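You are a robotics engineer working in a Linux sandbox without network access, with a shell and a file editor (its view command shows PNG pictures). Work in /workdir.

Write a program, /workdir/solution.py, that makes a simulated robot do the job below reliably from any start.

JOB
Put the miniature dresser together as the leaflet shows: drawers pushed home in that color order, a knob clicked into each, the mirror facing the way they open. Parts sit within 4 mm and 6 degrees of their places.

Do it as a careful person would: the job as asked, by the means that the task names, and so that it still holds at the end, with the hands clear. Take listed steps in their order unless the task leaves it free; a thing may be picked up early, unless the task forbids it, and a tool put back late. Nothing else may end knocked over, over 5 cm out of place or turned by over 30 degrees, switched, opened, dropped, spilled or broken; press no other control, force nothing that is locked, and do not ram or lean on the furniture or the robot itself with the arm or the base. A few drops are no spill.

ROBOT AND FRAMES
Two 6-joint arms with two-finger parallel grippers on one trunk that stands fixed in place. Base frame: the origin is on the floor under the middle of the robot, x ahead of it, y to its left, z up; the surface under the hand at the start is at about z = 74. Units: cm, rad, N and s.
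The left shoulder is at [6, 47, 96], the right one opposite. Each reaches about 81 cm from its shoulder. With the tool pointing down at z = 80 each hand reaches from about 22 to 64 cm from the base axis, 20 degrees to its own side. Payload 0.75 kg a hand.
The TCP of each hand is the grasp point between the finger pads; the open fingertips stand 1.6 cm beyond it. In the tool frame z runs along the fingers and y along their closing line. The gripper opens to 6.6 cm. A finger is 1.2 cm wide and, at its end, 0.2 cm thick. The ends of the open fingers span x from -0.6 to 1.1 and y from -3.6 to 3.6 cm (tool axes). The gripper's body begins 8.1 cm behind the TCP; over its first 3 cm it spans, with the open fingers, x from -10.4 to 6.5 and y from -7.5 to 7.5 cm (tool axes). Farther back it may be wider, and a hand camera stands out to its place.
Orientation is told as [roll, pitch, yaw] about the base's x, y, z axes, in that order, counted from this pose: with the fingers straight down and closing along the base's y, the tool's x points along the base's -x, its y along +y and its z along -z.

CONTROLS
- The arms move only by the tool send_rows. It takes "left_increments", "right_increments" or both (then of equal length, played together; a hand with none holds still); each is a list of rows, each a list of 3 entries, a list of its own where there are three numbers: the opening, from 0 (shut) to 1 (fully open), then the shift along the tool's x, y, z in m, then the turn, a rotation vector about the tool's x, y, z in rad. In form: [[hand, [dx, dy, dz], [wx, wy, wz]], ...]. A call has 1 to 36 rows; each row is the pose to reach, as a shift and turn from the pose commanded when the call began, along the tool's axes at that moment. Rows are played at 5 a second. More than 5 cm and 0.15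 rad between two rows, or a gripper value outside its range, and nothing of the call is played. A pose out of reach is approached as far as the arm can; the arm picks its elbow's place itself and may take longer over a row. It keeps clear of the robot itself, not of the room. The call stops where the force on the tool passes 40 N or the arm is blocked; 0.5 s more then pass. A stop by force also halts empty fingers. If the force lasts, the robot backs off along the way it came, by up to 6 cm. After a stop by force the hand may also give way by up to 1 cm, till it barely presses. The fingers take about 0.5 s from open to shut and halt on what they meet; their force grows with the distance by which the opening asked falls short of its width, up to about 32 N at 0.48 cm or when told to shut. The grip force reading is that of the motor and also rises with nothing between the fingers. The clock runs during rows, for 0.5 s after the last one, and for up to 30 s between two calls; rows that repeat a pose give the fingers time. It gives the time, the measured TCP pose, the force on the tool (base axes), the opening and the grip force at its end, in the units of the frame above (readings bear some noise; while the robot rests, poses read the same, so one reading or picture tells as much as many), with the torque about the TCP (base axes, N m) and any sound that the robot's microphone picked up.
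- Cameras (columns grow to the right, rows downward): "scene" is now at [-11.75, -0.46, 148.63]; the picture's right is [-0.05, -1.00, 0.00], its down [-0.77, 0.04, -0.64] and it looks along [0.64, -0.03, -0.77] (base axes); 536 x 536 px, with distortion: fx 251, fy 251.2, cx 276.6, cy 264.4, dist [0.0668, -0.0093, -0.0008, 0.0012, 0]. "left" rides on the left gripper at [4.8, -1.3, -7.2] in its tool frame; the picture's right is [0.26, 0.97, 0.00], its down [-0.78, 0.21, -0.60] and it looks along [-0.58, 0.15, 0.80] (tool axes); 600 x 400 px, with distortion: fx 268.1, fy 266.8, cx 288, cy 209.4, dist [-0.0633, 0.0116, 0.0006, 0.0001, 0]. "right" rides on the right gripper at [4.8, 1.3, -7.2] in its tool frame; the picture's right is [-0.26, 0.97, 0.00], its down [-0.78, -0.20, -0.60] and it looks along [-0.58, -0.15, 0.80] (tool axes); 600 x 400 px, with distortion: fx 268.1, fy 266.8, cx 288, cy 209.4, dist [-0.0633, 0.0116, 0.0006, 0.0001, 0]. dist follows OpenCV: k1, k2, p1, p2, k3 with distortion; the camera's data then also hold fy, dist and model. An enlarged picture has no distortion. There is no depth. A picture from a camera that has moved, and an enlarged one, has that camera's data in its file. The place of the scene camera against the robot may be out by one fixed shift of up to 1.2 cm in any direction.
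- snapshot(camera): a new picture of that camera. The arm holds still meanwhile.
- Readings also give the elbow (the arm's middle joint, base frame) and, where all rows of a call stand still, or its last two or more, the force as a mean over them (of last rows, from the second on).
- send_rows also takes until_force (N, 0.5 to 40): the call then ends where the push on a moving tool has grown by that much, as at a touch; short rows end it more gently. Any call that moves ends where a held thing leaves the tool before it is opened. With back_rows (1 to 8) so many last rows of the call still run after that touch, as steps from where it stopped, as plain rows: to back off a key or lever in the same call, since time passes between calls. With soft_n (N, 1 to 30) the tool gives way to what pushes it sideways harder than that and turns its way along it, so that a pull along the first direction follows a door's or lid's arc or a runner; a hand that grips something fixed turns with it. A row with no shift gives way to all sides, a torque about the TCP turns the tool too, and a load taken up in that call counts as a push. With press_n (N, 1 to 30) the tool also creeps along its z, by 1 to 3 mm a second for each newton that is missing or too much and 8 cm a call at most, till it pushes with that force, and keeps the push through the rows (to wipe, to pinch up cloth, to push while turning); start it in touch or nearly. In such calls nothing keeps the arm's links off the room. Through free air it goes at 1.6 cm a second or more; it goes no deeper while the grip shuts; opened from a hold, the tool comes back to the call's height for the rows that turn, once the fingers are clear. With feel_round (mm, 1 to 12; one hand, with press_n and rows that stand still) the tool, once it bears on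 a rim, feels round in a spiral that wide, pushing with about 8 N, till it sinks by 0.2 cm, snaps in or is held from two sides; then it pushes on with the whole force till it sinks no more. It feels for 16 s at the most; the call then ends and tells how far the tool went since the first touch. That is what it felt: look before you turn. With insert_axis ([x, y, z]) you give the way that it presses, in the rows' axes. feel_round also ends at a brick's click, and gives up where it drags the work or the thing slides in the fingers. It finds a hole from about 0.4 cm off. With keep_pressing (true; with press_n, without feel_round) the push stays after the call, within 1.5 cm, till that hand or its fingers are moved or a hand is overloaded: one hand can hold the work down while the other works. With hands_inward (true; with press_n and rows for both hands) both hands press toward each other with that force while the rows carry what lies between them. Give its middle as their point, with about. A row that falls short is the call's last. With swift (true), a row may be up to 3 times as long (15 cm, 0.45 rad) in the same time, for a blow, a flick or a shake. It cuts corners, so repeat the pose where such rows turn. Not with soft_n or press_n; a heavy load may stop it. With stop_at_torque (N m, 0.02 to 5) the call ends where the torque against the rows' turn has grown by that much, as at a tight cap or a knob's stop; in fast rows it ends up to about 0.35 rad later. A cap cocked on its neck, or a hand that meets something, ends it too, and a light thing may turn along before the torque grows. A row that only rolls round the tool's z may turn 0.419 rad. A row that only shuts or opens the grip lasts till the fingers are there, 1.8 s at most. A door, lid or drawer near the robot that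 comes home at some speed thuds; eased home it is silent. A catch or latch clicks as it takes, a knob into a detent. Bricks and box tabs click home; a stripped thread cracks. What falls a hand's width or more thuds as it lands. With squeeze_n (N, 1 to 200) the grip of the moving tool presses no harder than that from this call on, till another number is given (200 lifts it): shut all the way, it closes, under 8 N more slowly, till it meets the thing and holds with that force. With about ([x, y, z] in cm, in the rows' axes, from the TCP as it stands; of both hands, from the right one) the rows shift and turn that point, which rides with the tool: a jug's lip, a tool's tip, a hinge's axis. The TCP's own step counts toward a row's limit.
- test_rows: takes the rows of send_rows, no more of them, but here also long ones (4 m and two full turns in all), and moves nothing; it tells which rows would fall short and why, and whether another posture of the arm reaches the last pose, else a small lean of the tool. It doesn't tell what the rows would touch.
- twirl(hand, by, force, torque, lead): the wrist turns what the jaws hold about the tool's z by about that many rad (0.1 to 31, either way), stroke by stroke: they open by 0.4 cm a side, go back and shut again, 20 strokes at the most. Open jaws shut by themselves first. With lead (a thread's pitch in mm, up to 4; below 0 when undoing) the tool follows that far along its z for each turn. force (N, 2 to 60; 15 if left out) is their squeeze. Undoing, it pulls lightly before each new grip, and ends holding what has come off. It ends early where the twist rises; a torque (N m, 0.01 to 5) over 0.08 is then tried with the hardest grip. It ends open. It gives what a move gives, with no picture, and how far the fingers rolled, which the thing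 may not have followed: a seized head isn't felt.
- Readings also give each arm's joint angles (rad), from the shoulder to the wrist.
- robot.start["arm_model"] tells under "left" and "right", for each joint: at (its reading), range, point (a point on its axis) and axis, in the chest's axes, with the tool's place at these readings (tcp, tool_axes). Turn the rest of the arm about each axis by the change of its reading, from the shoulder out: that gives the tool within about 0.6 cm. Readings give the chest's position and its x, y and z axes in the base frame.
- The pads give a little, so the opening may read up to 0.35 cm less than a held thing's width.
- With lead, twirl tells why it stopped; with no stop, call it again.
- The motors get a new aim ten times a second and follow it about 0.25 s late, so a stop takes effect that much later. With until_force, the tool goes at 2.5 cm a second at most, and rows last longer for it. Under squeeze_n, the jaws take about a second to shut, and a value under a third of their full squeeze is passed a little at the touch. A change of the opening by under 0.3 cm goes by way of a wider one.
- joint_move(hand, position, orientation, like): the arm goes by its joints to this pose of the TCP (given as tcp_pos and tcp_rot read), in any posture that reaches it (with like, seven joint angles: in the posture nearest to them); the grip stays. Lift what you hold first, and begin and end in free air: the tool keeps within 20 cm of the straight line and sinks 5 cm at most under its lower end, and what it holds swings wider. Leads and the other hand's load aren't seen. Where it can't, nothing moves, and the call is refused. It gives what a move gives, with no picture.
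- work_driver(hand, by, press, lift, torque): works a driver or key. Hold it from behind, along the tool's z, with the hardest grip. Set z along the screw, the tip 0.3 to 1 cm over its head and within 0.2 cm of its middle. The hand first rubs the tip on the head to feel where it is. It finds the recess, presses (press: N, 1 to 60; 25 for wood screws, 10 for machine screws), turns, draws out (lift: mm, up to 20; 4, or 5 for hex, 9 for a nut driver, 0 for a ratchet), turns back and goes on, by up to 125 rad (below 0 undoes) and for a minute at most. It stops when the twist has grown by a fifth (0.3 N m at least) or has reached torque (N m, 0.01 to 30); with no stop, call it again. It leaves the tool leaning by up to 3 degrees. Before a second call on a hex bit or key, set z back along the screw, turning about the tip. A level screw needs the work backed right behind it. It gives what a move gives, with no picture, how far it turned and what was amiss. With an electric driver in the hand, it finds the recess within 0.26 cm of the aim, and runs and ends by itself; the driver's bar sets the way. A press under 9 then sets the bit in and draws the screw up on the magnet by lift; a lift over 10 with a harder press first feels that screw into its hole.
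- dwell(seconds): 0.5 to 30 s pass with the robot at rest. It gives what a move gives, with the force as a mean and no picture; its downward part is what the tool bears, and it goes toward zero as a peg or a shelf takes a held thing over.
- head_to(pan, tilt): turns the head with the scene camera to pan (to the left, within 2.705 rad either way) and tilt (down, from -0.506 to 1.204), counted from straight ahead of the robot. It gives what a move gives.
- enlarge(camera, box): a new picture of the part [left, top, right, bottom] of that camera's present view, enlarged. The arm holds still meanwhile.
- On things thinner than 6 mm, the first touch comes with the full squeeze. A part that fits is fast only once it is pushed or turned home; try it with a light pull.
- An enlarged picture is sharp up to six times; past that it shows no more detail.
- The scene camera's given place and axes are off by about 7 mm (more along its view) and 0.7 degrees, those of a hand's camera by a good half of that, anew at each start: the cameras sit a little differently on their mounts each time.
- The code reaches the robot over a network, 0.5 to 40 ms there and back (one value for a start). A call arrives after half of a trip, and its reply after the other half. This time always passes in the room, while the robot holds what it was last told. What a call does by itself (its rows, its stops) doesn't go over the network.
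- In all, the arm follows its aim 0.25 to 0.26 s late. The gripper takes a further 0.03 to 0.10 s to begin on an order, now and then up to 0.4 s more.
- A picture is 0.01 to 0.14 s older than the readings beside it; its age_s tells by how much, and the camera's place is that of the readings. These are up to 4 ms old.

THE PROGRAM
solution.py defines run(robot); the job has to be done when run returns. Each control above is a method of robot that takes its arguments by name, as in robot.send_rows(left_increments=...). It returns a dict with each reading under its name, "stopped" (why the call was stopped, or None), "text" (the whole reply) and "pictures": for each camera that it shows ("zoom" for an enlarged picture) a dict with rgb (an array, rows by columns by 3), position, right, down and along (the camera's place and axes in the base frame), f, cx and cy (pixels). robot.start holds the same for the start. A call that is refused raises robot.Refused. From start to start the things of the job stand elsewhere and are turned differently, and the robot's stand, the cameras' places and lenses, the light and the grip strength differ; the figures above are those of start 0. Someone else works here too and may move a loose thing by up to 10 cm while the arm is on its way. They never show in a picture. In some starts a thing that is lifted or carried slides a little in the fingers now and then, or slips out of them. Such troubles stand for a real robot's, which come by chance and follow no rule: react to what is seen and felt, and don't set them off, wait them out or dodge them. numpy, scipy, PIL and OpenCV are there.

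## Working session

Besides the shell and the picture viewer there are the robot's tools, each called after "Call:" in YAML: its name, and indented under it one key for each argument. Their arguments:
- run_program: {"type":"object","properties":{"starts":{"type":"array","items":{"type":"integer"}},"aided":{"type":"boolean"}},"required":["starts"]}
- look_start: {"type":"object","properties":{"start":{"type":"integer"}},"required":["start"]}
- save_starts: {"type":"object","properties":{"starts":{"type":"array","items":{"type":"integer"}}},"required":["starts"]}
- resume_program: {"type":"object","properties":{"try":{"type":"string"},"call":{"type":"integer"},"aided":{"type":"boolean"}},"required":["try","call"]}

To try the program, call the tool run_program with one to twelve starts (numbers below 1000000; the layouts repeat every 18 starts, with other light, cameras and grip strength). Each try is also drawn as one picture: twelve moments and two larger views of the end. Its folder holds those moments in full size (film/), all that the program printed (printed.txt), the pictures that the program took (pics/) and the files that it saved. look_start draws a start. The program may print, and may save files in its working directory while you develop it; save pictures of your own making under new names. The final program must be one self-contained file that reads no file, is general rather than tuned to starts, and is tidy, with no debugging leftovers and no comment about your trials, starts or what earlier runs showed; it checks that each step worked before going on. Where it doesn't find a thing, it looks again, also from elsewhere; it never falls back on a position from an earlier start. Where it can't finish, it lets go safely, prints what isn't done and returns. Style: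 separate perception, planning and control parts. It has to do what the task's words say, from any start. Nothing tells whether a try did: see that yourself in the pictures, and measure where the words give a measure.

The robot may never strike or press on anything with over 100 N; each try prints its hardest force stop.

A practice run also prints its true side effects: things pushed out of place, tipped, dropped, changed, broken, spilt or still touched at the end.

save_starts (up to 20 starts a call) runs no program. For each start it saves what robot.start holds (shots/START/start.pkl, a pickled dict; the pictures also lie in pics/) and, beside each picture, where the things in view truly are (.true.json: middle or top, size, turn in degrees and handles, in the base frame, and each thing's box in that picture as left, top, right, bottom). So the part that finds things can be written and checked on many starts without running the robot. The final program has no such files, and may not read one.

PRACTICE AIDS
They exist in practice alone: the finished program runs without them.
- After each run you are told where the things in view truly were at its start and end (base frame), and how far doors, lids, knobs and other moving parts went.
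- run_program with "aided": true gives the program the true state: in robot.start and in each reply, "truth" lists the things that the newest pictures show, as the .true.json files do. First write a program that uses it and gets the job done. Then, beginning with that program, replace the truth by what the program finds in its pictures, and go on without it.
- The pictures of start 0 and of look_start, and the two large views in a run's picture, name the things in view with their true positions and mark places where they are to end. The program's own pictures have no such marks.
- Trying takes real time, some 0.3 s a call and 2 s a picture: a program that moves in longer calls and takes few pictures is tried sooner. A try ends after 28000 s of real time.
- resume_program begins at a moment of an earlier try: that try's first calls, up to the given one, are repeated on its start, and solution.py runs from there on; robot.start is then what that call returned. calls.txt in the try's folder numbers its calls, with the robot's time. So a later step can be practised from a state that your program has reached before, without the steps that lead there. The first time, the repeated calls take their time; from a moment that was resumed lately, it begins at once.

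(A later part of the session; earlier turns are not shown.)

```bash
cd /workdir; cat src/f_control.py
```

```text
# ======================================================================================
# Control: the arms and the cameras
# ======================================================================================

class Setback(Exception):
    """A step did not go as planned; the scene has to be looked at anew."""


class NoPlan(Setback):
    """There is no way to move a part as things stand."""


class Calibration(Kinematics):
    """Where the hand truly is for given joint readings, learnt from its camera by a Kalman filter.

    The state holds the joints' offsets, a shift of the shoulder, an offset at the fingertips and a
    local error, which fades as the arm moves on.
    """

    JOINTS, BASE, TIP, LOCAL = slice(0, 6), slice(6, 9), slice(9, 15), slice(15, 21)
    SPREAD = np.r_[0.02, 0.02, 0.02, 0.045, 0.045, 0.045, 1.0, 1.0, 0.4, [0.12] * 3, [0.008] * 3, [0.14] * 3, [0.006] * 3]

    def __init__(self, side, chest):
        super().__init__(side, chest)
        self.state, self.doubt = np.zeros(21), np.diag(self.SPREAD ** 2)

    def corrections(self):
        tip, local = self.state[self.TIP], self.state[self.LOCAL]
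        return pose(turn(tip[3:]), tip[:3]), turn(local[3:]), local[:3] + self.state[self.BASE]

    def links(self, q):
        elbow, wrist, tool, axes = super().links(q + self.state[self.JOINTS])
        tip, rotation, step = self.corrections()
        tool = tool @ tip
        tool[..., :3, :3], tool[..., :3, 3] = rotation @ tool[..., :3, :3], tool[..., :3, 3] + step
        return elbow + step, wrist + step, tool, axes

    def solve(self, tool):
        tip, rotation, step = self.corrections()
        tool = np.array(tool, float)
        tool[..., :3, :3], tool[..., :3, 3] = rotation.T @ tool[..., :3, :3], tool[..., :3, 3] - step
        q = super().solve(tool @ inverse(tip))[0] - self.state[self.JOINTS]
        return q, ((q > JOINT_LOW) & (q < JOINT_HIGH)).all(-1)

    def slopes(self, q):
        return np.hstack([self.jacobian(q), np.eye(6, 3), np.kron(np.eye(2), self.tool(q)[:3, :3]), np.eye(6)])

    def covariance(self, q, slack=0.0):
        slopes = self.slopes(q)
        return slopes @ self.doubt @ slopes.T + np.diag((slack * self.SPREAD[self.LOCAL]) ** 2)

    def drift(self, travel):
        """The joints have moved by so much (rad)."""
        kept = np.ones(21)
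        kept[self.LOCAL] = math.exp(-travel / 0.8)
        self.state, self.doubt = self.state * kept, self.doubt * np.outer(kept, kept) + np.diag(self.SPREAD ** 2 * (1 - kept ** 2))

    def loosen(self, factor):
        """Something, such as a load, may have bent the arm by this many times the local error."""
        self.doubt[self.LOCAL, self.LOCAL] += np.diag((factor * self.SPREAD[self.LOCAL]) ** 2)

    def observe(self, q, tool, covariance):
        """Take over a fit that began from this filter's own pose and covariance."""
        expected = self.covariance(q)
        gain = self.doubt @ self.slopes(q).T @ np.linalg.inv(expected)
        self.state = self.state + gain @ difference(tool, self.tool(q))
        self.state[self.LOCAL] += difference(tool, self.tool(q))
        self.doubt = self.doubt - gain @ (expected - covariance) @ gain.T


class Servos:
    """How far each joint stays behind its aim, from weight and friction; refined after every free move."""

    # Per joint (mrad): friction, friction per N m, sag per N m, offset.
    PRIOR = np.array([(4.5, 0, 0, 0), (6, 1.5, -2.7, 0), (5, 1.0, -2.7, 0), (5, 0, -9, 0), (3.5, 0, -6, 0), (6, 0, 0, 0)], float)
    SPREAD = np.array([(1.5, 0, 0, 1), (2, 0.6, 0.6, 2), (2, 0.6, 0.6, 2), (2, 2, 3, 1), (1.5, 1, 2, 1), (2, 0, 0, 1)], float)

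    def __init__(self, motors):
        self.motors, self.load = motors, 0.0
        self.values, self.doubts = self.PRIOR.copy(), np.array([np.diag(spread ** 2) for spread in self.SPREAD])

    def features(self, q, ways):
        elbow, wrist, tool, axes = self.motors.links(q)
        shoulder = self.motors.shoulder
        pivots, torques = np.array([shoulder, shoulder, elbow, wrist, wrist, wrist]), np.zeros(6)
        for mass, centre, joints in ((0.8, 0.2 * shoulder + 0.8 * elbow, 2), (0.7, (elbow + wrist) / 2, 3),
                                     (0.9, wrist + 9 * tool[:3, 2], 5), (self.load, tool[:3, 3], 5)):
            torques[:joints] += (axes * np.cross(centre - pivots, -0.098 * mass * Z)).sum(1)[:joints]
        return np.c_[ways, ways * np.abs(torques), torques, np.ones(6)]

    def lag(self, q, ways):
        return (self.features(q, ways) * self.values).sum(1) / 1000

    def learn(self, q, ways, lags, joints):
        features = self.features(q, ways)
        for j in np.flatnonzero(joints):
            miss, pull = 1000 * lags[j] - features[j] @ self.values[j], self.doubts[j] @ features[j]
            if abs(miss) < 12:
                gain = pull / (features[j] @ pull + 1.5 ** 2)
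                self.values[j] += gain * miss
                self.doubts[j] += np.diag(self.SPREAD[j] ** 2) * 0.003 - np.outer(gain, pull)


class Arm:
    """One arm. It is told true tool poses or joint postures, and keeps frames of its parts up to date."""

    OPEN = 6.6

    def __init__(self, robot, side):
        self.robot, self.side = robot, side
        chest = robot.start["chest position"]
        self.motors, self.model = Kinematics(side, chest), Calibration(side, chest)
        self.servos = Servos(self.motors)
        self.hand = Frame(np.eye(4), None, PALM)
        self.fingers = {way: Frame(np.eye(4), self.hand, shape) for way, shape in FINGERS.items()}
        self.limbs = [Frame(np.eye(4), None, LIMB) for _ in range(2)]
        self.q, self.snaps = self.motors.from_reading(robot.start[side + "_joint angles"]), 0
        self.read(robot.start)
        self.mount = inverse(self.motors.tool(self.q)) @ camera_pose(robot.start["pictures"][side])
        self.camera = Frame(self.mount, self.hand, LENS)
        self.bodies = [self.hand, self.camera, *self.fingers.values(), *self.limbs]
        self.aim, self.ways, self.opening = self.q.copy(), np.zeros(6), self.OPEN
        self.palette = self.held = self.grip = self.pinched = self.refuge = None

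    @property
    def tool(self):
        return self.hand.world

    def read(self, reply):
        """Take the posture from the tool pose as read, which is finer than the joint angles as read."""
        self.reply, self.width = reply, reply[self.side + "_gripper_width"]
        self.snaps += any(word in str(reply.get("heard")) for word in ("snap", "click"))
        rotation = Rotation.from_euler("xyz", reply[self.side + "_tcp_rot"]).as_matrix() @ TOOL_DOWN
        q, coarse = self.motors.solve(pose(rotation, reply[self.side + "_tcp_pos"]))[0], self.motors.from_reading(reply[self.side + "_joint angles"])
        q = q if np.abs(q - coarse).max() < 0.02 else coarse
        self.model.drift(norm((q - self.q) * (1, 1, 1, 0.6, 0.6, 0.6)))
        self.q = q
        self.place_frames()

    def place_frames(self):
        elbow, wrist, self.hand.local, _ = self.model.links(self.q)
        for way, finger in self.fingers.items():
            finger.local = shift(y=way * self.width / 2)
        for limb, start, end in zip(self.limbs, (self.model.shoulder, elbow), (elbow, wrist)):
            limb.local = frame(end - start, (0.01, 0.02, 1), start)

    def balls(self):
        centres, radii = arm_balls(self.model, self.q, hand_balls(self.width))
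        chosen = (radii > 0) | (np.arange(len(radii)) % 10 == 4) | (np.arange(len(radii)) % 10 == 9)
        return centres[chosen], np.maximum(radii[chosen], 1.2)

    def synchronise(self):
        """Make the pose that rows count from a known one."""
        tool = self.motors.tool(self.aim)
        orientation = Rotation.from_matrix(tool[:3, :3] @ TOOL_DOWN).as_euler("xyz")
        self.read(self.robot.joint_move(hand=self.side, position=tool[:3, 3].tolist(), orientation=orientation.tolist(),
                                        like=self.motors.to_reading(self.aim).tolist()))

    def rows(self, aims):
        """Rows through these aims, with more put in where two lie too far apart; and the aims of all rows."""
        back, rows, reached = inverse(self.motors.tool(self.aim)), [], [self.aim]
        for aim in aims:
            distance, angle = gap(self.motors.tool(aim), self.motors.tool(reached[-1]))
            reached += list(np.linspace(reached[-1], aim, int(max(distance / 4.6, angle / 0.14)) + 2)[1:])
        for tool in back @ self.motors.tool(np.array(reached[1:])):
            rows.append([min(1.0, self.opening / self.OPEN), (tool[:3, 3] / 100).tolist(), turn_vector(tool).tolist()])
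        return rows, reached[1:]

    def play(self, aims, **options):
        """Send the motors through these aims. Gives the reason if the robot stopped on the way."""
        while len(aims):
            rows, aims = self.rows(aims)
            reply = self.robot.send_rows(**{self.side + "_increments": rows[:36]}, **options)
            self.aim, aims = aims[:36][-1], aims[36:]
            self.read(reply)
            short = any("out of reach" in key for key in reply)
            if reply["stopped"] or short:
                self.aim, self.ways = self.q.copy(), np.zeros(6)
                if short:
                    self.synchronise()
                return reply["stopped"] or "a pose is out of reach"
        return None

    def aims_for(self, postures):
        """Aims that lead the joints through these postures in spite of their lag."""
        aims, last = [], self.q.copy()
        for q in postures:
            moving = np.abs(q - last) > 6e-4
            self.ways, last = np.where(moving, np.sign(q - last), self.ways), np.where(moving, q, last)
            aims.append(q + self.servos.lag(q, self.ways))
        return aims

    def follow(self, postures, free=True, **options):
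        """Move through the postures. In free air a stop is a setback, and the servos' lag is learnt."""
        postures = np.vstack([self.q, postures])
        aims = self.aims_for(postures[1:])
        stopped = self.play(aims + aims[-1:], **options)
        if stopped and free:
            raise Setback(f"the {self.side} arm stopped: {stopped}")
        if free:
            lately = postures[-1] - postures[max(0, len(postures) - 4)]
            self.servos.learn(self.q, self.ways, self.aim - self.q, lately * self.ways > 0.008)
        return stopped

    def through(self, tools, **options):
        """Move through tool poses. A small lack of reach is put up with; at a larger one the move ends in a setback."""
        postures = np.clip(self.model.solve(np.array(tools))[0], JOINT_LOW - 0.05, JOINT_HIGH + 0.05)
        misses = np.linalg.norm((self.model.tool(postures) - tools)[:, :3, 3], axis=1)
        jumps = np.abs(np.diff(np.vstack([self.q, postures]), axis=0)).max(1)
        count = np.minimum.accumulate((misses < 1.0) & (jumps < 0.8)).sum()
        stopped = self.follow(postures[:count], **options) if count else None
        if count < len(postures):
            raise Setback(f"the {self.side} arm cannot reach a pose")
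        return stopped

    def withdraw(self, step=0.8):
        """Go straight to the refuge, as far as the arm can."""
        if self.refuge is not None:
            with suppress(Setback):
                self.straight(self.refuge, step, free=False)
        self.refuge = None

    def straight(self, tool, step=2.0, **options):
        return self.through(line(self.tool, tool, step, 0.05 * step), **options)

    def set_fingers(self, opening, squeeze=200):
        """Open or shut the fingers and wait till they rest."""
        self.opening = opening
        for _ in range(3):
            before = self.width
            self.play([self.aim], squeeze_n=squeeze)
            if abs(self.width - before) < 0.1 or abs(self.width - opening) < 0.15:
                break


def camera_pose(picture):
    return pose(Rotation.from_matrix(np.c_[picture["right"], picture["down"], picture["along"]]).as_matrix(), picture["position"])


class Eyes:
    """Takes pictures, and brings the scene and the arms' calibration into line with them."""

    HEAD = (0.0, 0.9)
    FIELD = np.array([(x, y, TABLE) for x in (20, 62) for y in (-46, 46)] + [(56, 0, TABLE + 24), (15, 0, TABLE)], float)

    def __init__(self, robot, scene, arms):
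        self.robot, self.scene, self.arms = robot, scene, arms
        self.robot_bodies = [body for arm in arms for body in arm.bodies]
        self.lenses = dict(robot.start["pictures"])
        self.camera = self.palette = None

    def scenery(self):
        return self.scene.known + self.robot_bodies

    def box(self, name, camera, points, margin):
        """The corners of these points' patch in a camera's plain picture."""
        lens, local = self.lenses[name], apply(inverse(camera.world), points)
        plane = local[:, :2] / np.maximum(local[:, 2:], 1)
        radial = np.minimum((plane ** 2).sum(1, keepdims=True), 1.5)
        pixels = plane * (1 + lens["dist"][0] * radial + lens["dist"][1] * radial ** 2) * lens["f"] + (lens["cx"], lens["cy"])
        return pixels.min(0) - margin, pixels.max(0) + margin

    def enlarged(self, name, low, high, most=6.0):
        size = np.array(self.lenses[name]["rgb"].shape[1::-1])
        half = size / 2 * np.clip(((high - low) / size).max(), 1 / most, 1)
        middle = np.clip((low + high) / 2, half, size - half)
        return self.robot.enlarge(camera=name, box=[int(v) for v in np.rint(np.r_[middle - half, middle + half])])["pictures"]["zoom"]

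    def face_bench(self):
        self.robot.head_to(pan=self.HEAD[0], tilt=self.HEAD[1])
        self.robot.dwell(seconds=0.6)
        self.camera = Frame(camera_pose(self.robot.snapshot(camera="scene")["pictures"]["scene"]))

    def panorama(self):
        low, high = self.box("scene", self.camera, self.FIELD, 4)
        side = high[1] - low[1]
        lefts = np.linspace(low[0], high[0] - side, math.ceil((high[0] - low[0]) / (0.96 * side)))
        view = View(stitch([self.enlarged("scene", np.array([left, low[1]]), np.array([left + side, high[1]])) for left in lefts]), self.camera)
        if self.palette is None:
            spots = np.stack(np.meshgrid(np.arange(25, 50), np.arange(-35, 36), [TABLE]), -1).reshape(-1, 1, 3)
            self.palette = Palette.of_bench(view.sample(view.project(spots)[0])[:, 0])
        view.palette = self.palette
        return view

    def close_up(self, points):
        return View(self.enlarged("scene", *self.box("scene", self.camera, points, 5)), self.camera, self.palette)

    def hand_view(self, arm, points=None):
        if points is None:
            picture = self.robot.snapshot(camera=arm.side)["pictures"][arm.side]
        else:
            picture = self.enlarged(arm.side, *self.box(arm.side, arm.camera, points, 25), most=2.5)
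        view = View(picture, arm.camera)
        grid = pixel_grid((8, 8), view.size - 8, 16).reshape(-1, 2)
        bench = (cast(arm.camera.world[:3, 3], view.rays(grid), self.scenery())[2] == BENCH) & (self.scene.room_at(view.on_level(grid, TABLE)) > 1.5)
        palette = Palette.of_bench(view.sample(grid[bench, None])[:, 0]) if bench.sum() > 60 else None
        arm.palette = view.palette = palette or arm.palette
        return view

    def survey(self):
        """Look over the whole bench with the scene camera."""
        scene, view = self.scene, self.panorama()
        if scene.rack in scene.known:
            scene.check(view, self.robot_bodies)
            scene.search(view, self.robot_bodies, unusual=True)
        elif scene.find_rack(view, self.robot_bodies):
            scene.search(view, self.robot_bodies)
            scene.adjust(view, self.robot_bodies)
            for rider in (scene.mirror, *scene.shelves):
                rider.attach(None)
        scene.map_bench(view, self.robot_bodies)

    def search_by_hand(self, arm, parts):
        if fit := self.look(arm):
            self.scene.search(fit.views[0], self.robot_bodies, parts, unusual=True)

    def find_fingers(self, arm):
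        """Measure where the hand's camera sits from how it sees the fingers."""
        view = self.hand_view(arm)
        fingers = list(arm.fingers.values())
        freedom = Freedom(arm.camera, (0.2, 0.2, 0.35), 0.35, arm.camera.world, arm.camera.world[:3, 3])
        fit = Fit([view], fingers, [freedom], fingers).restart(8, (20, 10, 6))
        if fit.match()[0] < 0.5:
            fit.set(0 * fit.values)

    def marks(self, fit, freedoms):
        """For the hand and the first two free frames: below 0 where a fit is wrong, from 1 up where it is good.

        Colours that odd light may account for keep a fit from being good, but do not make it wrong.
        """
        edges, strokes = fit.match(view=fit.views[0])
        marks = np.full(3, np.inf)
        if strokes > 10:
            marks[0] = (edges - 0.55) / 0.15
        for k, freedom in enumerate(freedoms[:2], 1):
            poor, good = (0.5, 0.72) if freedom.node.shape.radius > 5 else (0.37, 0.58)
            bodies = self.scene.family(freedom.node)
            if (score := quality(fit, *bodies)) is not None:
                score = score if score > poor else min(quality(fit, *bodies, tolerance=3.0), poor + 0.01)
                marks[k] = (score - poor) / (good - poor)
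        return marks if np.isfinite(marks).any() else -marks

    def look(self, arm, freedoms=(), close=None, detail=None):
        """Fit the hand, and other free frames, to the hand's camera and perhaps to the scene camera's close-up.

        `close` and `detail` are the points that the scene camera and the hand's camera are to enlarge. A poor
        fit is tried again with wider freedoms. If none is borne out, nothing changes and the result is None.
        """
        views = [self.hand_view(arm, detail)] + ([self.close_up(close)] if close is not None else [])
        arm.model.loosen(0.25)
        trials = [(0, 1, None)] + [(0, 3, jump) for freedom in freedoms[:1] for jump in (None, *freedom.jumps)] + [(4, 2, None)]
        best, settled = (-np.inf, None, None, None), False
        for slack, spread, jump in trials:
            if jump is not None and settled:
                continue
            hand = Freedom(arm.hand, covariance=arm.model.covariance(arm.q, slack), pivot=arm.tool[:3, 3])
            loose = [freedom.widened(spread, None if k else jump) for k, freedom in enumerate(freedoms)]
            fit = Fit(views, self.scene.anchors(), [hand, *loose], self.scenery()).solve()
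            marks = self.marks(fit, freedoms)
            if marks.min() > 0:
                score = np.minimum(marks, 1.5)[np.isfinite(marks)].sum() - 0.2 * (spread > 1) - 0.15 * (jump is not None)
                best = max(best, (score, fit, fit.values, slack), key=lambda entry: entry[0])
            for freedom in (hand, *freedoms):
                freedom.set(np.zeros(6))
            settled |= marks.min() > 0 and marks[1] > 1
            if marks.min() > 1:
                break
        _, fit, values, slack = best
        if fit is not None:
            fit.set(values)
            root = fit.freedoms[0].root
            arm.model.loosen(slack)
            arm.model.observe(arm.q, arm.tool, root @ fit.covariance[:6, :6] @ root.T)
            arm.place_frames()
        return fit
```

```bash
cd /workdir; head -c 29000 src/e_planning.py
```

```text
# ======================================================================================
# Planning: free space, grips and moves
# ======================================================================================

BACK_OFF = 4.5
CHASSIS_FRONT, CHASSIS_TOP, CHASSIS_MARGIN = 17.0, 83.0, 1.1
CHASSIS = Frame(np.eye(4), None, Shape("chassis", [block((-20, CHASSIS_FRONT), (-70, 70), (40, CHASSIS_TOP), ROBOT)]))
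# What the robot keeps off its forearm, and what it keeps off its chassis: balls (x, y, z, radius) in the tool frame.
HAND_CORNERS = np.array([(-10.6, y, z, 0) for y in (-2.6, 2.6) for z in (-16, -10)] + [(0, y, -11.2, 0) for y in (-7.7, 7.7)])
HAND_BULK = np.array([(x, y, z, 0.5) for x, z in ((-10, -9.8), (-10, -11.4), (-10, -13), (-7, -15)) for y in (-2, 2)]
                     + [(0, y, z, 0.5) for y in (-7.2, 7.2) for z in (-8.5, -10.7)]
                     + [(0, 0, z, radius) for z, radius in ((0, 1.8), (-4.5, 2.6), (-13.5, 3.9), (-17, 3.7), (-20, 3.0))] + [(4.7, 0, -9, 1.5)])
SIGHT_LINE = np.linspace((4.8, 0, -7.2), PINCH, 7)[1:5]


def hand_balls(width):
    """The hand as balls (x, y, z, radius) in the tool frame; the fingers are points along their edges."""
    sections = np.vstack([(1.65, -0.35, 1.0, 0.0, 0.25), FINGER_SECTIONS[1:]])[::-1]
    balls = []
    for z in (1.65, 0.8, 0.0, -1.0, -2.0, -3.2, -4.6, -6.2):
        low, high, inner, outer = (np.interp(z, sections[:, 0], sections[:, k]) for k in range(1, 5))
        balls += [(x, side * (width / 2 + y), z, 0) for side in (-1, 1)
                  for x, y in ((low, inner), (high, inner), (low, outer), (high, outer), ((low + high) / 2, outer))]
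    balls += [(x, y, -10, 2.3) for x, y in ((-1.2, 6), (0.3, 6), (-2.2, 3.8), (0.8, 4), (-3.5, 1.5), (1.5, 1.5)) for y in (-y, y)]
    balls += [(0, 0, z, 4.2) for z in (-13.5, -17, -20)]
    balls += [(x, y, z, 2.5) for x, z in ((-5.5, -12.5), (-8.6, -11.8), (-8.6, -14.2), (4.7, -9)) for y in (-1.2, 1.2)]
    return np.array(balls, float)


def arm_balls(model, postures, carried):
    """Centres (..., n, 3) and radii of the balls that ride on the tool, followed by those of the forearm."""
    elbow, wrist, tool, _ = model.links(postures)
    forearm = elbow[..., None, :] + np.linspace(0, 0.87, 8)[:, None] * (wrist - elbow)[..., None, :]
    return np.concatenate([apply_each(tool, carried[:, :3]), forearm], -2), np.r_[carried[:, 3], np.full(8, 4.0)]


def skin(bodies, spacing=2.4):
    """Points all over the boxes of some bodies."""
    points = []
    for body in bodies:
        for low, high in body.shape.boxes:
            counts = np.ceil((high - low) / spacing).astype(int) + 1
            grid = np.stack(np.meshgrid(*(np.linspace(a, b, n) for a, b, n in zip(low, high, counts))), -1).reshape(-1, 3)
            points.append(apply(body.world, grid[((grid == low) | (grid == high)).any(1)]))
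    points = np.vstack(points)
    return points[np.unique(np.rint(points / (0.3 * spacing)), axis=0, return_index=True)[1]]


def strain(model, postures, give=0.0):
    """A cost that is near 0 for easy postures, rises toward the robot's own limits and is infinite beyond them.

    The limits keep some room in hand, of which `give` (rad) may be used up.
    """
    margin = np.minimum(postures - JOINT_LOW, JOINT_HIGH - postures)
    elbow, wrist, tool, _ = Kinematics.links(model, postures)
    corners, bulk = (apply_each(tool, balls[:, :3]) for balls in (HAND_CORNERS, HAND_BULK))
    corners, back = corners - wrist[..., None, :], unit(elbow - wrist)[..., None, :]
    apart = np.linalg.norm(corners - back * np.maximum((corners * back).sum(-1, keepdims=True), 0), axis=-1).min(-1) - 4
    outside = np.maximum(bulk[..., ::2] - (CHASSIS_FRONT, CHASSIS_TOP) - CHASSIS_MARGIN, 0)
    apart = np.minimum(apart, 2 * (np.linalg.norm(outside, axis=-1) - HAND_BULK[:, 3]).min(-1))
    cost = np.exp(-np.maximum(margin, 0) / (0.1, 0.1, 0.25, 0.1, 0.15, 0.1)) @ (2, 2, 6, 2, 2, 2) + np.exp(-np.maximum(apart, 0))
    return np.where((margin > -give).all(-1) & (apart > -10 * give), cost, np.inf)


class Space:
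    """The room that one arm has among some bodies and the other arm, with a finger opening and perhaps a load."""

    def __init__(self, model, bodies, width, other=None, load=None):
        self.model, self.other = model, other
        self.obstacles = Obstacles([*bodies, CHASSIS])
        self.carried = hand_balls(width)
        if load is not None:
            self.carried = np.vstack([self.carried, np.insert(load, 3, 0, 1)])

    def gaps(self, postures):
        """How far the whole arm, and how far its bulky parts, stay from the bodies."""
        centres, radii = arm_balls(self.model, postures, self.carried)
        gaps = self.obstacles.distance(centres) - radii
        return np.array([gaps.min(-1), gaps[..., radii > 0].min(-1)])

    def clearance(self, postures):
        """How far the arm stays from the bodies and from the other arm."""
        centres, radii = arm_balls(self.model, postures, self.carried)
        nearest = (self.obstacles.distance(centres) - radii).min(-1)
        if self.other is not None:
            for centre, radius in zip(*self.other):
                if np.linalg.norm(np.clip(centre, centres.min((0, 1)), centres.max((0, 1))) - centre) < 14:
                    nearest = np.minimum(nearest, (np.linalg.norm(centres - centre, axis=-1) - radii).min(-1) - radius - 1)
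        return nearest

    def dense(self, corners, step=3.0, turn_step=0.115):
        """Postures along straight joint moves through the corners, near enough together to be rows."""
        path = [corners[0]]
        for start, end in zip(corners, corners[1:]):
            shares = np.linspace(0, 1, 25)
            tools = self.model.tool(start + shares[:, None] * (end - start))
            cosines = (np.einsum("nij,nij->n", tools[1:, :3, :3], tools[:-1, :3, :3]) - 1) / 2
            lengths = np.maximum(np.linalg.norm(np.diff(tools[:, :3, 3], axis=0), axis=1) / step, np.arccos(np.clip(cosines, -1, 1)) / turn_step)
            lengths = np.r_[0, np.cumsum(np.maximum(lengths, np.abs(end - start).max() / 24 / 0.2) + 1e-6)]
            marks = np.linspace(0, lengths[-1], math.ceil(lengths[-1]) + 1)[1:]
            path += list(start + np.interp(marks, lengths, shares)[:, None] * (end - start))

    def free(self, path, ends, margin):
        """Whether a path keeps the margin, and stays above low clutter, except as it leaves and nears its ends."""
        tools, strained = self.model.tool(path), np.isinf(strain(self.model, path))
        away = [np.linalg.norm(tools[:, :3, 3] - tools[k, :3, 3], axis=1) for k in (0, -1)]
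        if (strained & (away[0] > 5 * strained[0])).any():
            return False
        aside = np.min([np.linalg.norm(tools[:, :2, 3] - tools[k, :2, 3], axis=1) for k in (0, -1)], 0)
        lowest = (tools[:, 2, :3] @ self.carried[:, :3].T - self.carried[:, 3]).min(1) + tools[:, 2, 3]
        if ((lowest < TABLE + CLUTTER_HEIGHT) & (aside > 4)).any():
            return False
        needed = np.minimum(margin, np.minimum(*(end - 0.2 + 0.15 * distance for end, distance in zip(ends, away))))
        return all((self.clearance(path[k::3]) >= needed[k::3]).all() for k in range(min(3, len(path))))

    def raised(self, posture):
        """Postures above and behind this one."""
        tool = self.model.tool(posture)
        inward = unit((self.model.shoulder - tool[:3, 3]) * (1, 1, 0))
        steps = [Z * 5, Z * 10, Z * 16, -tool[:3, 2] * 6, -tool[:3, 2] * 12, Z * 10 + inward * 4, Z * 18 + inward * 8, Z * 26 + inward * 12]
        postures, reached = self.model.solve(np.array([shift(*step) @ tool for step in steps]))
        nearby = [q for q in postures[reached] if np.abs(q - posture).max() < 1.2]
        return nearby + [posture - (0, lean, 0, 0, 0, 0) for lean in (0.2, 0.45) if len(nearby) < 5]

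    def route(self, start, goal, margins=(2.5, 1.3)):
        """A free path of postures from start to goal, or None."""
        ends = self.clearance(np.array([start, goal]))
        options = [[q for q in (start, a, b, goal) if q is not None]
                   for a in [None, *self.raised(start)] for b in [None, *self.raised(goal)]]
        random = np.random.default_rng(0)
        for corners in [options[k] for k in random.integers(len(options), size=160)]:
            middle = (corners[1] + corners[-2]) / 2 + random.normal((0, -0.3, 0, 0, 0, 0), (0.3, 0.25, 0.3, 0.4, 0.4, 0.4))
            options.append(corners[:len(corners) // 2] + [middle] + corners[len(corners) // 2:])
        options.sort(key=lambda corners: np.linalg.norm(np.diff(corners, axis=0) * (1, 1, 1, 0.4, 0.5, 0.3), axis=1).sum() + 0.15 * len(corners))
        for margin in margins:
            for corners in options:
                path = self.dense(corners)
                if self.free(path, ends, margin):
                    return path
        return None

    def straight(self, tools):
        """The postures for a row of tool poses, or None if the arm cannot run through them."""
        postures, reached = self.model.solve(np.array(tools))
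        smooth = len(tools) < 2 or np.abs(np.diff(postures, axis=0)).max() < 0.6
        return postures if reached.all() and smooth and np.isfinite(strain(self.model, postures)).all() else None


class Grip:
    """A way to hold a part: the tool's pose in the part's frame, the width held and the opening to come with."""

    def __init__(self, tool, width, opening, cost):
        self.tool, self.width, self.opening, self.cost = tool, width, opening, cost


def pinches(spots, closing, approach, tilts, width, opening, depth=0.7, view=0.4, cost=0.0):
    """Grips at these spots, leaning about the closing line. `view` is the cost of having the camera on the lower side."""
    grips = []
    for spot, tilt, side in itertools.product(spots, np.radians(tilts), (-1, 1)):
        along = turn(closing * tilt) @ approach
        tool = frame(along, np.cross(side * closing, along))
        tool[:3, 3] = spot - tool[:3, :3] @ (PINCH[0], 0, PINCH[2] - depth)
        lower = np.sign(round(tool[:3, 0] @ approach, 3))
        grips.append(Grip(tool, width, opening, cost + 0.8 * tilt ** 2 + 0.5 * (abs(view) + view * lower)))
    return grips


def edge_pinches(spots, closing, approach, tilts, width, opening, cost=0.0):
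    """Grips in which the fingertips reach as far as the spots, along the approach, and no farther."""
    return [grip for tilt in tilts for grip in pinches(np.array(spots) - approach * 0.5 * abs(math.sin(math.radians(tilt))),
                                                       closing, approach, [tilt], width, opening, 0.0, cost=cost)]


def grips_of(shape):
    """All the ways in which a part of this shape may be held, but for its symmetry."""
    some, many = range(-45, 46, 15), range(-70, 71, 10)
    if shape is SHELF:
        return (pinches([(0, 2.2 - DEPTH / 2, 0)], Z, Y, range(-30, 31, 10), 0.5, 2.2)
                + pinches([(0, 1.3 - DEPTH / 2, 0)], Z, Y, range(-45, 46, 5), 0.5, 2.2, cost=0.8))
    if shape is KNOB:
        return (pinches([(0, 0, 1.25)], X, -Z, many, 1.7, 3.4, 0.45, -0.6)
                + pinches([(0, 0, 1.2)], X, -Z, [-150, -135, -120, -105, 105, 120, 135, 150], 1.7, 3.4, 0.25, -0.6))
    if shape is TOP:
        return [grip for tilt in range(-60, 61, 10) for grip in edge_pinches([(0, BOSS_Y, PLATE + 0.18 + abs(tilt) / 300)], Y, -Z, [tilt], 2.3, 4.2)]
    if shape is MIRROR:
        return pinches([(0, 0, 6.6)], Y, -Z, many, 0.75, 2.6) + pinches([(0, 0, 4.63)], X, -Z, many, 5.8, 6.6, 0.3, cost=2)
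    if shape is CARCASS:
        walls = (-5.86, 5.86)
        return (pinches([(x, FRONT + 1.5, z) for x in walls for z in BAYS[1:3]], X, Y, some, 0.88, 3.0, view=0)
                + pinches([(x, 0, CROWN - 1.5) for x in walls], X, -Z, some, 0.88, 3.0, view=0)
                + pinches([(0, BACK + 0.25, CROWN - 1.5)], Y, -Z, some, 0.5, 2.6, view=0))
    flat = turn(X * -FINGER_TAPER)
    grips = pinches([(0, 1.5, -0.07)], flat @ Z, flat @ Y, range(-30, 31, 10), 3.8, 5.8)
    grips += edge_pinches([(0, 0.6, 0)], Z, Y, range(-30, 31, 10), 4.0, 5.8, 3.0)
    for pitch in np.radians([10, 18]):
        grips += pinches([(0, 0.3 + 2.3 * pitch, 0)], turn(X * pitch) @ Z, turn(X * pitch) @ Y, range(-30, 31, 15), 4.1, 6.2, cost=3.5 + 15 * pitch)
    for tilt, y, z in ((40, 4.5, 1.0), (45, 4.0, 1.0), (45, 4.3, 0.7), (50, 3.6, 1.0), (50, 4.15, 0.45), (55, 3.25, 1.0), (55, 3.9, 0.2), (60, 3.6, 0.1)):
        grips += pinches([(x, y, z) for x in (-5, 5)], X, Y, [-tilt], 0.4, 2.2, view=1.0, cost=0.5 * y + 2 * z - 2)
    grips += pinches([(x, 4.5, 1.0) for x in (-5, 5)], X, -Z, (-45, -15, 15), 0.4, 2.2, cost=2)
    return grips + [grip for side in (-1, 1) for grip in pinches([(4.6 * side, 0.6, 0)], Z, Y, [45 * side], 4.0, 5.8, 0.3, cost=4)]


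def drawer_pokes():
    """Poses of the shut fingers just in front of a drawer."""
    pokes = []
    for x in (0, -2.4, 2.4):
        spot = [(x, -0.25, -0.7)]
        for poke in edge_pinches(spot, X, Y, (-30, -40, -50), 0, 0) + edge_pinches(spot, Z, Y, range(-30, 31, 10), 0, 0):
            poke.cost += abs(x)
            pokes.append(poke)
    return pokes


def twins_of(shape):
    """The turns that leave a shape as it is."""
    if shape is SHELF:
        return np.array([np.eye(4)] + [spin(axis, np.pi) for axis in (X, Y, Z)])
    if shape is KNOB:
        return np.array([spin(Z, angle) for angle in np.arange(16) * np.pi / 8])
    return np.eye(4)[None]


class Place:
    """A pose for a part, perhaps in a hole or slot of a base. It gets there by a straight stroke from the direction `out`."""

    def __init__(self, world, stroke, cost=0.0, out=Z, base=None):
        self.world, self.cost, self.out, self.lift, self.base = world, cost, out, shift(*(stroke * out)), base


class Seat:
    """Where a part is to sit in another. Heights count from there, along the way by which the part comes out."""

    # Per shape: the direction out, the heights of the first touch and of letting go, and how far in it is surely inside.
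    KINDS = {SHELF: (-Y, BACK - FRONT, 0, 0.25), TOP: (Z, 0.77, 0, 0.39), KNOB: (Z, PEG, 0, 0.39), MIRROR: (Z, TAB, 0, 0.6),
             **dict.fromkeys(DRAWERS, (-Y, BACK - FRONT + OVERHANG, 5.6, 1.5))}
    AIMS = ((0, 0), (0, 0), (0, 0.12), (0, -0.12), (0.12, 0), (-0.12, 0))

    def __init__(self, base, local, shape, twin=np.eye(4)):
        self.frame, self.shape, self.base = Frame(local @ twin, base), shape, base
        while self.base.parent is not None:
            self.base = self.base.parent
        out, self.depth, self.release, sure = self.KINDS[shape]
        self.depth = SLOT_DEPTH if base.shape is RACK else self.depth
        out = np.rint(out @ twin[:3, :3])
        self.tip, self.inside, self.allowance = frame(out, X, out * (shape.hull @ out).min()), self.depth - sure, np.zeros(3)

    @property
    def out(self):
        return (self.frame.world @ self.tip)[:3, 2]

    def place(self, cost=0.0):
        return Place(self.pose(self.release), self.depth + 2.0 - self.release, cost, self.out)

    def pose(self, height, x=0.0, y=0.0, yaw=0.0, tilt=0.0):
        """The part's pose with its tip this high over the seat; x runs along the part's width.

        A drawer enters the middle of its bay and then sinks onto the shelf.
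        """
        y += np.interp(height, (4.5, 7.5), (0, DRAWER_PLAY / 2)) * (self.shape in DRAWERS)
        return self.frame.world @ self.tip @ shift(x, y, height) @ spin(Z, yaw) @ spin(Y, tilt) @ inverse(self.tip)

    def offset(self, part):
        """Shift and turn of a part's tip from its seated pose."""
        return difference(inverse(self.pose(0) @ self.tip) @ part.world @ self.tip, np.eye(4))

    def way_in(self, attempt):
        """The offsets at which the part is measured and at which it is aimed, and the stages that then lead it inside.

        A stage has its offsets, and the point along the part's width that has to be inside after it. A shelf goes
        in corner by corner, the first from within the carcass, and a wiggle makes each find its groove. The other
        parts go round in small circles; those with round pegs first try it straight.
        """
        depth, (x, y) = self.depth, self.AIMS[attempt]
        if self.shape is SHELF:
            tilt, corner, shares = 0.07, SHELF.high[0], np.linspace(0, 1, 33)
            wiggle = np.sin(8 * np.pi * shares) * np.interp(shares, (0, 0.4, 0.8, 1), (0.2, 0.4, 0.4, 0.2)) * (1.3 if attempt else 1) / corner
            first = [(depth + h, x - 0.6, y, yaw, tilt) for h, yaw in zip(np.linspace(0.6, -0.12, 8), wiggle)]
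            first += [(depth - 0.12, x - 0.45 + 0.75 * done, y, yaw, tilt) for done, yaw in zip(shares, wiggle)]
            second = [(depth - 0.25 - 0.7 * done, x + 0.1 + 0.2 * done, y - corner * yaw, yaw, tilt) for done, yaw in zip(shares, wiggle / 2)]
            return (depth + 1.3, x - 0.6, y, 0, tilt), (depth + 0.7, x - 0.6, y, 0, tilt), [(first, corner), (second, -corner)]
        turns = np.linspace(0, 3, 25)
        circle = np.exp(2j * np.pi * turns)
        if self.shape in DRAWERS:
            way = [(8.6 - 0.3 * done, x + spot.real, y + 0.7 * spot.imag) for done, spot in zip(turns, np.minimum(0.1 + 0.1 * turns, 0.28) * circle)]
            return (depth + 0.45, x, y), (depth - 0.5, x, y), [([(8.9, x, y), *way, (7.65,), (7.6,)], 0)]
        way = [(depth - 0.15 - 0.08 * done, x + spot.real, y + spot.imag) for done, spot in zip(turns, np.minimum(0.1 * turns, 0.2) * circle)]
        way = way if attempt or self.shape is MIRROR else way[:1]
        way = [(depth, x, y), *way, *((h, x, y) for h in np.linspace(depth - 0.4, self.inside - 0.35, 3))]
        return (depth + 0.75, x, y), (depth + 0.15, x, y), [(way, 0)]


class Move:
    """One pick and place. The grip refers to the part's pose `start`, and to the place's pose turned by `twin`."""

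    def __init__(self, arm, grip, start, place, twin, last):
        self.arm, self.grip, self.start, self.place, self.twin, self.last = arm, grip, start, place, twin, last
        self.end = place.world @ twin


class MovePlanner:
    """Chooses arm and grip for bringing a part to one of some places, by way of other places if need be."""

    REGRIP = 4.0

    def __init__(self, scene, arms, part, grips=None):
        self.part, self.arms, self.twins = part, arms, twins_of(part.shape)
        self.family = scene.family(part) or [part]
        self.others = [body for body in scene.solids() if body not in self.family]
        own = Obstacles(self.family)
        self.grips = []
        for grip in grips or grips_of(part.shape):
            balls = hand_balls(grip.opening)
            if part is arms[0].held or (own.distance(apply(part.world @ grip.tool, balls[:, :3])) - balls[:, 3]).min() > 0.05:
                self.grips.append(grip)
        self.tools = np.array([grip.tool for grip in self.grips])

    def postures(self, place):
        """Postures at the grip, backed off and lifted: (arm, grip, twin, 3, 6)."""
        tools = (place.world @ self.twins)[None] @ self.tools[:, None]
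        stages = np.stack([tools, tools @ shift(z=-BACK_OFF), place.lift @ tools], -3)
        return np.array([arm.model.solve(stages)[0] for arm in self.arms])

    def reach_costs(self, place):
        postures = self.postures(place)
        costs = np.array([strain(arm.model, q).max(-1) for arm, q in zip(self.arms, postures)])
        costs[np.ptp(postures, axis=-2).max(-1) > 1.0] = np.inf
        if self.part.shape is CARCASS:
            tools, middle = place.world @ self.tools, apply(place.world, (0, 0.8, 12))
            lever = np.abs((np.cross(middle - tools[:, :3, 3], Z) * tools[:, :3, 1]).sum(1))
            costs += np.where(lever < 7, 0.02 * lever ** 2, np.inf)[:, None]
        return costs

    def room_costs(self, place, costs):
        """The reach costs, raised for grips that are tight or blocked, or in which the hand's camera is blind."""
        postures, tools = self.postures(place), (place.world @ self.twins)[None] @ self.tools[:, None]
        costs += 3 * (Obstacles(self.others).distance(apply_each(tools, SIGHT_LINE)).min(-1) < 0.5)
        for a, arm in enumerate(self.arms):
            for opening in {grip.opening for grip in self.grips}:
                chosen = np.isfinite(costs[a]) & np.array([grip.opening == opening for grip in self.grips])[:, None]
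                if chosen.any():
                    room, beside_bulk = Space(arm.model, self.others, opening).gaps(postures[a][chosen]).min(-1)
                    costs[a][chosen] += np.where(room > 0.08, 1.5 * np.exp(-np.maximum(room, 0) / 0.5) + 2.5 * np.exp(-np.maximum(beside_bulk, 0)), np.inf)
        return costs

    def taking_costs(self):
        """What it costs to take the part where it is: (arm, grip)."""
        start = Place(self.part.world, 3.0)
        return self.room_costs(start, self.reach_costs(start)).min(-1)

    def effort(self, place=None):
        """The cost of the best grip that takes the part where it is and, if a place is given, suits that too."""
        costs = self.taking_costs() + [grip.cost for grip in self.grips]
        return (costs if place is None else costs + self.room_costs(place, self.reach_costs(place)).min(-1)).min()

    def touches(self, place):
        """The arms and grips with which the part can be reached at a place, best first."""
        costs = self.room_costs(place, self.reach_costs(place))[..., 0] + [grip.cost for grip in self.grips]
        costs += 0.3 * np.linalg.norm(self.postures(place)[:, :, 0, 0] - [[arm.q] for arm in self.arms], axis=-1)
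        order = np.argsort(costs, axis=None)[:np.isfinite(costs).sum()]
        return [(self.arms[a], self.grips[g]) for a, g in zip(*np.unravel_index(order, costs.shape))]

    def onward(self, places, last):
        """The moves of a part that is held already, best first."""
        costs = np.array([self.room_costs(place, self.reach_costs(place))[0, 0] + place.cost for place in places]).ravel()
        for k in np.argsort(costs)[:np.isfinite(costs).sum()]:
            place, twin = divmod(k, len(self.twins))
            yield Move(self.arms[0], self.grips[0], self.part.world, places[place], self.twins[twin], last)

    def moves(self, goals, stops, lift, setbacks):
        """The first moves of the best plans, best first. After setbacks other grips get their chance."""
        places = [Place(self.part.world, lift), *goals, *stops]
        full = np.array([self.reach_costs(place) for place in places])
        extra = np.array([place.cost for place in places])
        grip_costs = np.tile([grip.cost for grip in self.grips], len(self.arms))
        grip_costs += setbacks * np.random.default_rng(setbacks).random(len(grip_costs))
        is_goal, checked = np.array([place in goals for place in places]), set()
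        while True:
            table = full.min(-1).reshape(len(places), -1)
            remaining, rounds = np.where(is_goal, extra, np.inf), []
            for _ in range(3 if stops else 1):
                arrival = table + remaining[:, None]
                arrival[0] = np.inf
                totals = table + arrival.min(0) + grip_costs
                rounds.append((totals.argmin(1), arrival.argmin(0)))
                remaining = np.where(is_goal, extra, totals.min(1) + self.REGRIP + extra)
            if not np.isfinite(remaining[0]):
                return
            chain = [0]
            for best_grip, best_place in reversed(rounds):
                if not is_goal[chain[-1]]:
                    chain.append(best_place[best_grip[chain[-1]]])
            if set(chain) <= checked:
                a, g = divmod(rounds[-1][0][0], len(self.grips))
                first, second = (self.twins[full[k, a, g].argmin()] for k in chain[:2])
                yield Move(self.arms[a], self.grips[g], self.part.world @ first, places[chain[1]], second, bool(is_goal[chain[1]]))
                full[chain[1], a, g] = np.inf
            for k in set(chain) - checked:
                full[k] = self.room_costs(places[k], full[k])
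                checked.add(k)


def swing(space, hull, grip, start, end):
    """Tool poses that carry the carcass low over the bench between two resting poses, never face down; or None."""
    random = np.random.default_rng(0)
    whole = turn_vector(end[:3, :3] @ start[:3, :3].T)
    turns = [whole] + [whole - 2 * np.pi * unit(whole)] * (norm(whole) > 2.2)
    first, final = (apply(matrix, CARCASS.centre)[:2] for matrix in (start, end))
    plans = [(0.3 * height + 0.1 * norm(aside) + abs(share - 0.5), vector, height, (first + final) / 2 + aside, share)
             for vector in turns for height in (2.0, 4.0, 7.0, 11.0)
             for aside, share in [(np.zeros(2), 0.5), *zip(random.normal(0, 6, (40, 2)), random.choice([0, 0.15, 0.35, 0.5, 0.65, 0.85, 1], 40))]]
    for _, vector, height, via, share in sorted(plans, key=lambda plan: plan[0]):
        keys = np.array([(*first, 0, 0), (*first, 0, height), (*via, share, height), (*final, 1, height), (*final, 1, 2.0)])
        poses = []
        for a, b in zip(keys, keys[1:]):
            count = math.ceil(max(norm(b[:2] - a[:2]) / 1.6, abs(b[3] - a[3]) / 1.0, abs(b[2] - a[2]) * norm(vector) / 0.08))
            for x, y, done, lifted in np.linspace(a, b, count + 1)[1:]:
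                rotation = turn(vector * done) @ start[:3, :3]
                middle = rotation @ CARCASS.centre
                poses.append(pose(rotation, (x - middle[0], y - middle[1], TABLE + lifted - (hull @ rotation[2]).min())))
        poses = np.array(poses)
        postures = space.straight(poses @ grip.tool)
        if postures is not None and (poses[:, 2, 1] < max(0.06, start[2, 1] + 0.01)).all():
            needed = np.minimum(1.2, space.clearance(postures[:1])[0] - 0.3 + 0.2 * np.arange(len(poses)))
            if all((space.clearance(postures[k::4]) > needed[k::4]).all() for k in range(min(4, len(poses)))):
                return poses
    return None


def viewpoints(space, mount, target, distances=(16, 21, 27)):
    """Free postures from which the hand's camera sees a point in the upper half of its picture, easiest first."""
    tools = []
    aim = turn(X * -0.25)
    for distance, rise, bearing, roll in itertools.product(distances, (45, 62, 80), range(0, 360, 30), range(0, 360, 45)):
        rise, bearing, roll = np.radians([rise, bearing, roll])
        sight = -np.array([math.cos(rise) * math.cos(bearing), math.cos(rise) * math.sin(bearing), math.sin(rise)])
        tools.append(frame(sight, np.cross(sight, Z), target - distance * sight) @ spin(Z, roll) @ pose(aim) @ inverse(mount))
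    postures = space.model.solve(np.array(tools))[0]
    costs = strain(space.model, postures) + 0.1 * np.abs(postures[:, [3, 5]]).sum(1)
    order = np.argsort(costs)[:min(240, np.isfinite(costs).sum())]
    return postures[order][space.clearance(postures[order]) > 3.0] if len(order) else postures[:0]


class Site:
    """The strip of bench, up to the sill, where the dresser is built.

    The carcass first lies there with its feet toward the robot. Then it stands facing the robot, far
    enough from the chassis for a hand to reach the lowest drawer.
    """

    WIDTH, LYING_LENGTH, STAND_X = 14.0, 24.0, 45.5
    DRESSER = Shape("dresser", [block((-7.5, 7.5), (-6, 6.5), (0, CROWN + PLATE), UNKNOWN)])

    def __init__(self, x, y):
        self.x, self.y = x, y

    def lying(self):
        return resting(CARCASS, CARCASS.stances[1][0], -np.pi / 2, (self.x + CARCASS.centre[2], self.y))

    def standing(self, x=STAND_X, yaw=0.0):
        return resting(CARCASS, Z, yaw - np.pi / 2, (x, self.y))

    def dresser(self):
        return Frame(self.standing(), None, self.DRESSER)

    def distance(self, points, length=60.0):
        outside = np.abs(points[..., :2] - (self.x + length / 2, self.y)) - (length / 2, self.WIDTH / 2)
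        return np.linalg.norm(np.maximum(outside, 0), axis=-1)

    def covers(self, part, length=60.0):
        return self.distance(skin([part], 1.0), length).min() < 1.8

    def blockers(self, scene, arms):
        """The loose parts that lie on the site, or that could not be taken once the dresser stands there."""
        def hemmed_in(part):
            planner = MovePlanner(scene, arms, part)
            planner.others = [body for body in planner.others if not body.under(scene.carcass)]
            without = planner.effort()
            planner.others.append(self.dresser())
            return planner.effort() > without + 2

        return [part for part in scene.loose() if part in scene.drawers + scene.knobs and (self.covers(part) or hemmed_in(part))]

    @classmethod
    def choose(cls, scene, arms):
        """The site that the arms reach best and that takes the least clearing."""
        fixtures = skin([body for body in (scene.rack, scene.holder, scene.top) if body in scene.known])
        shelves = MovePlanner(scene, arms[1:], Frame(np.eye(
```

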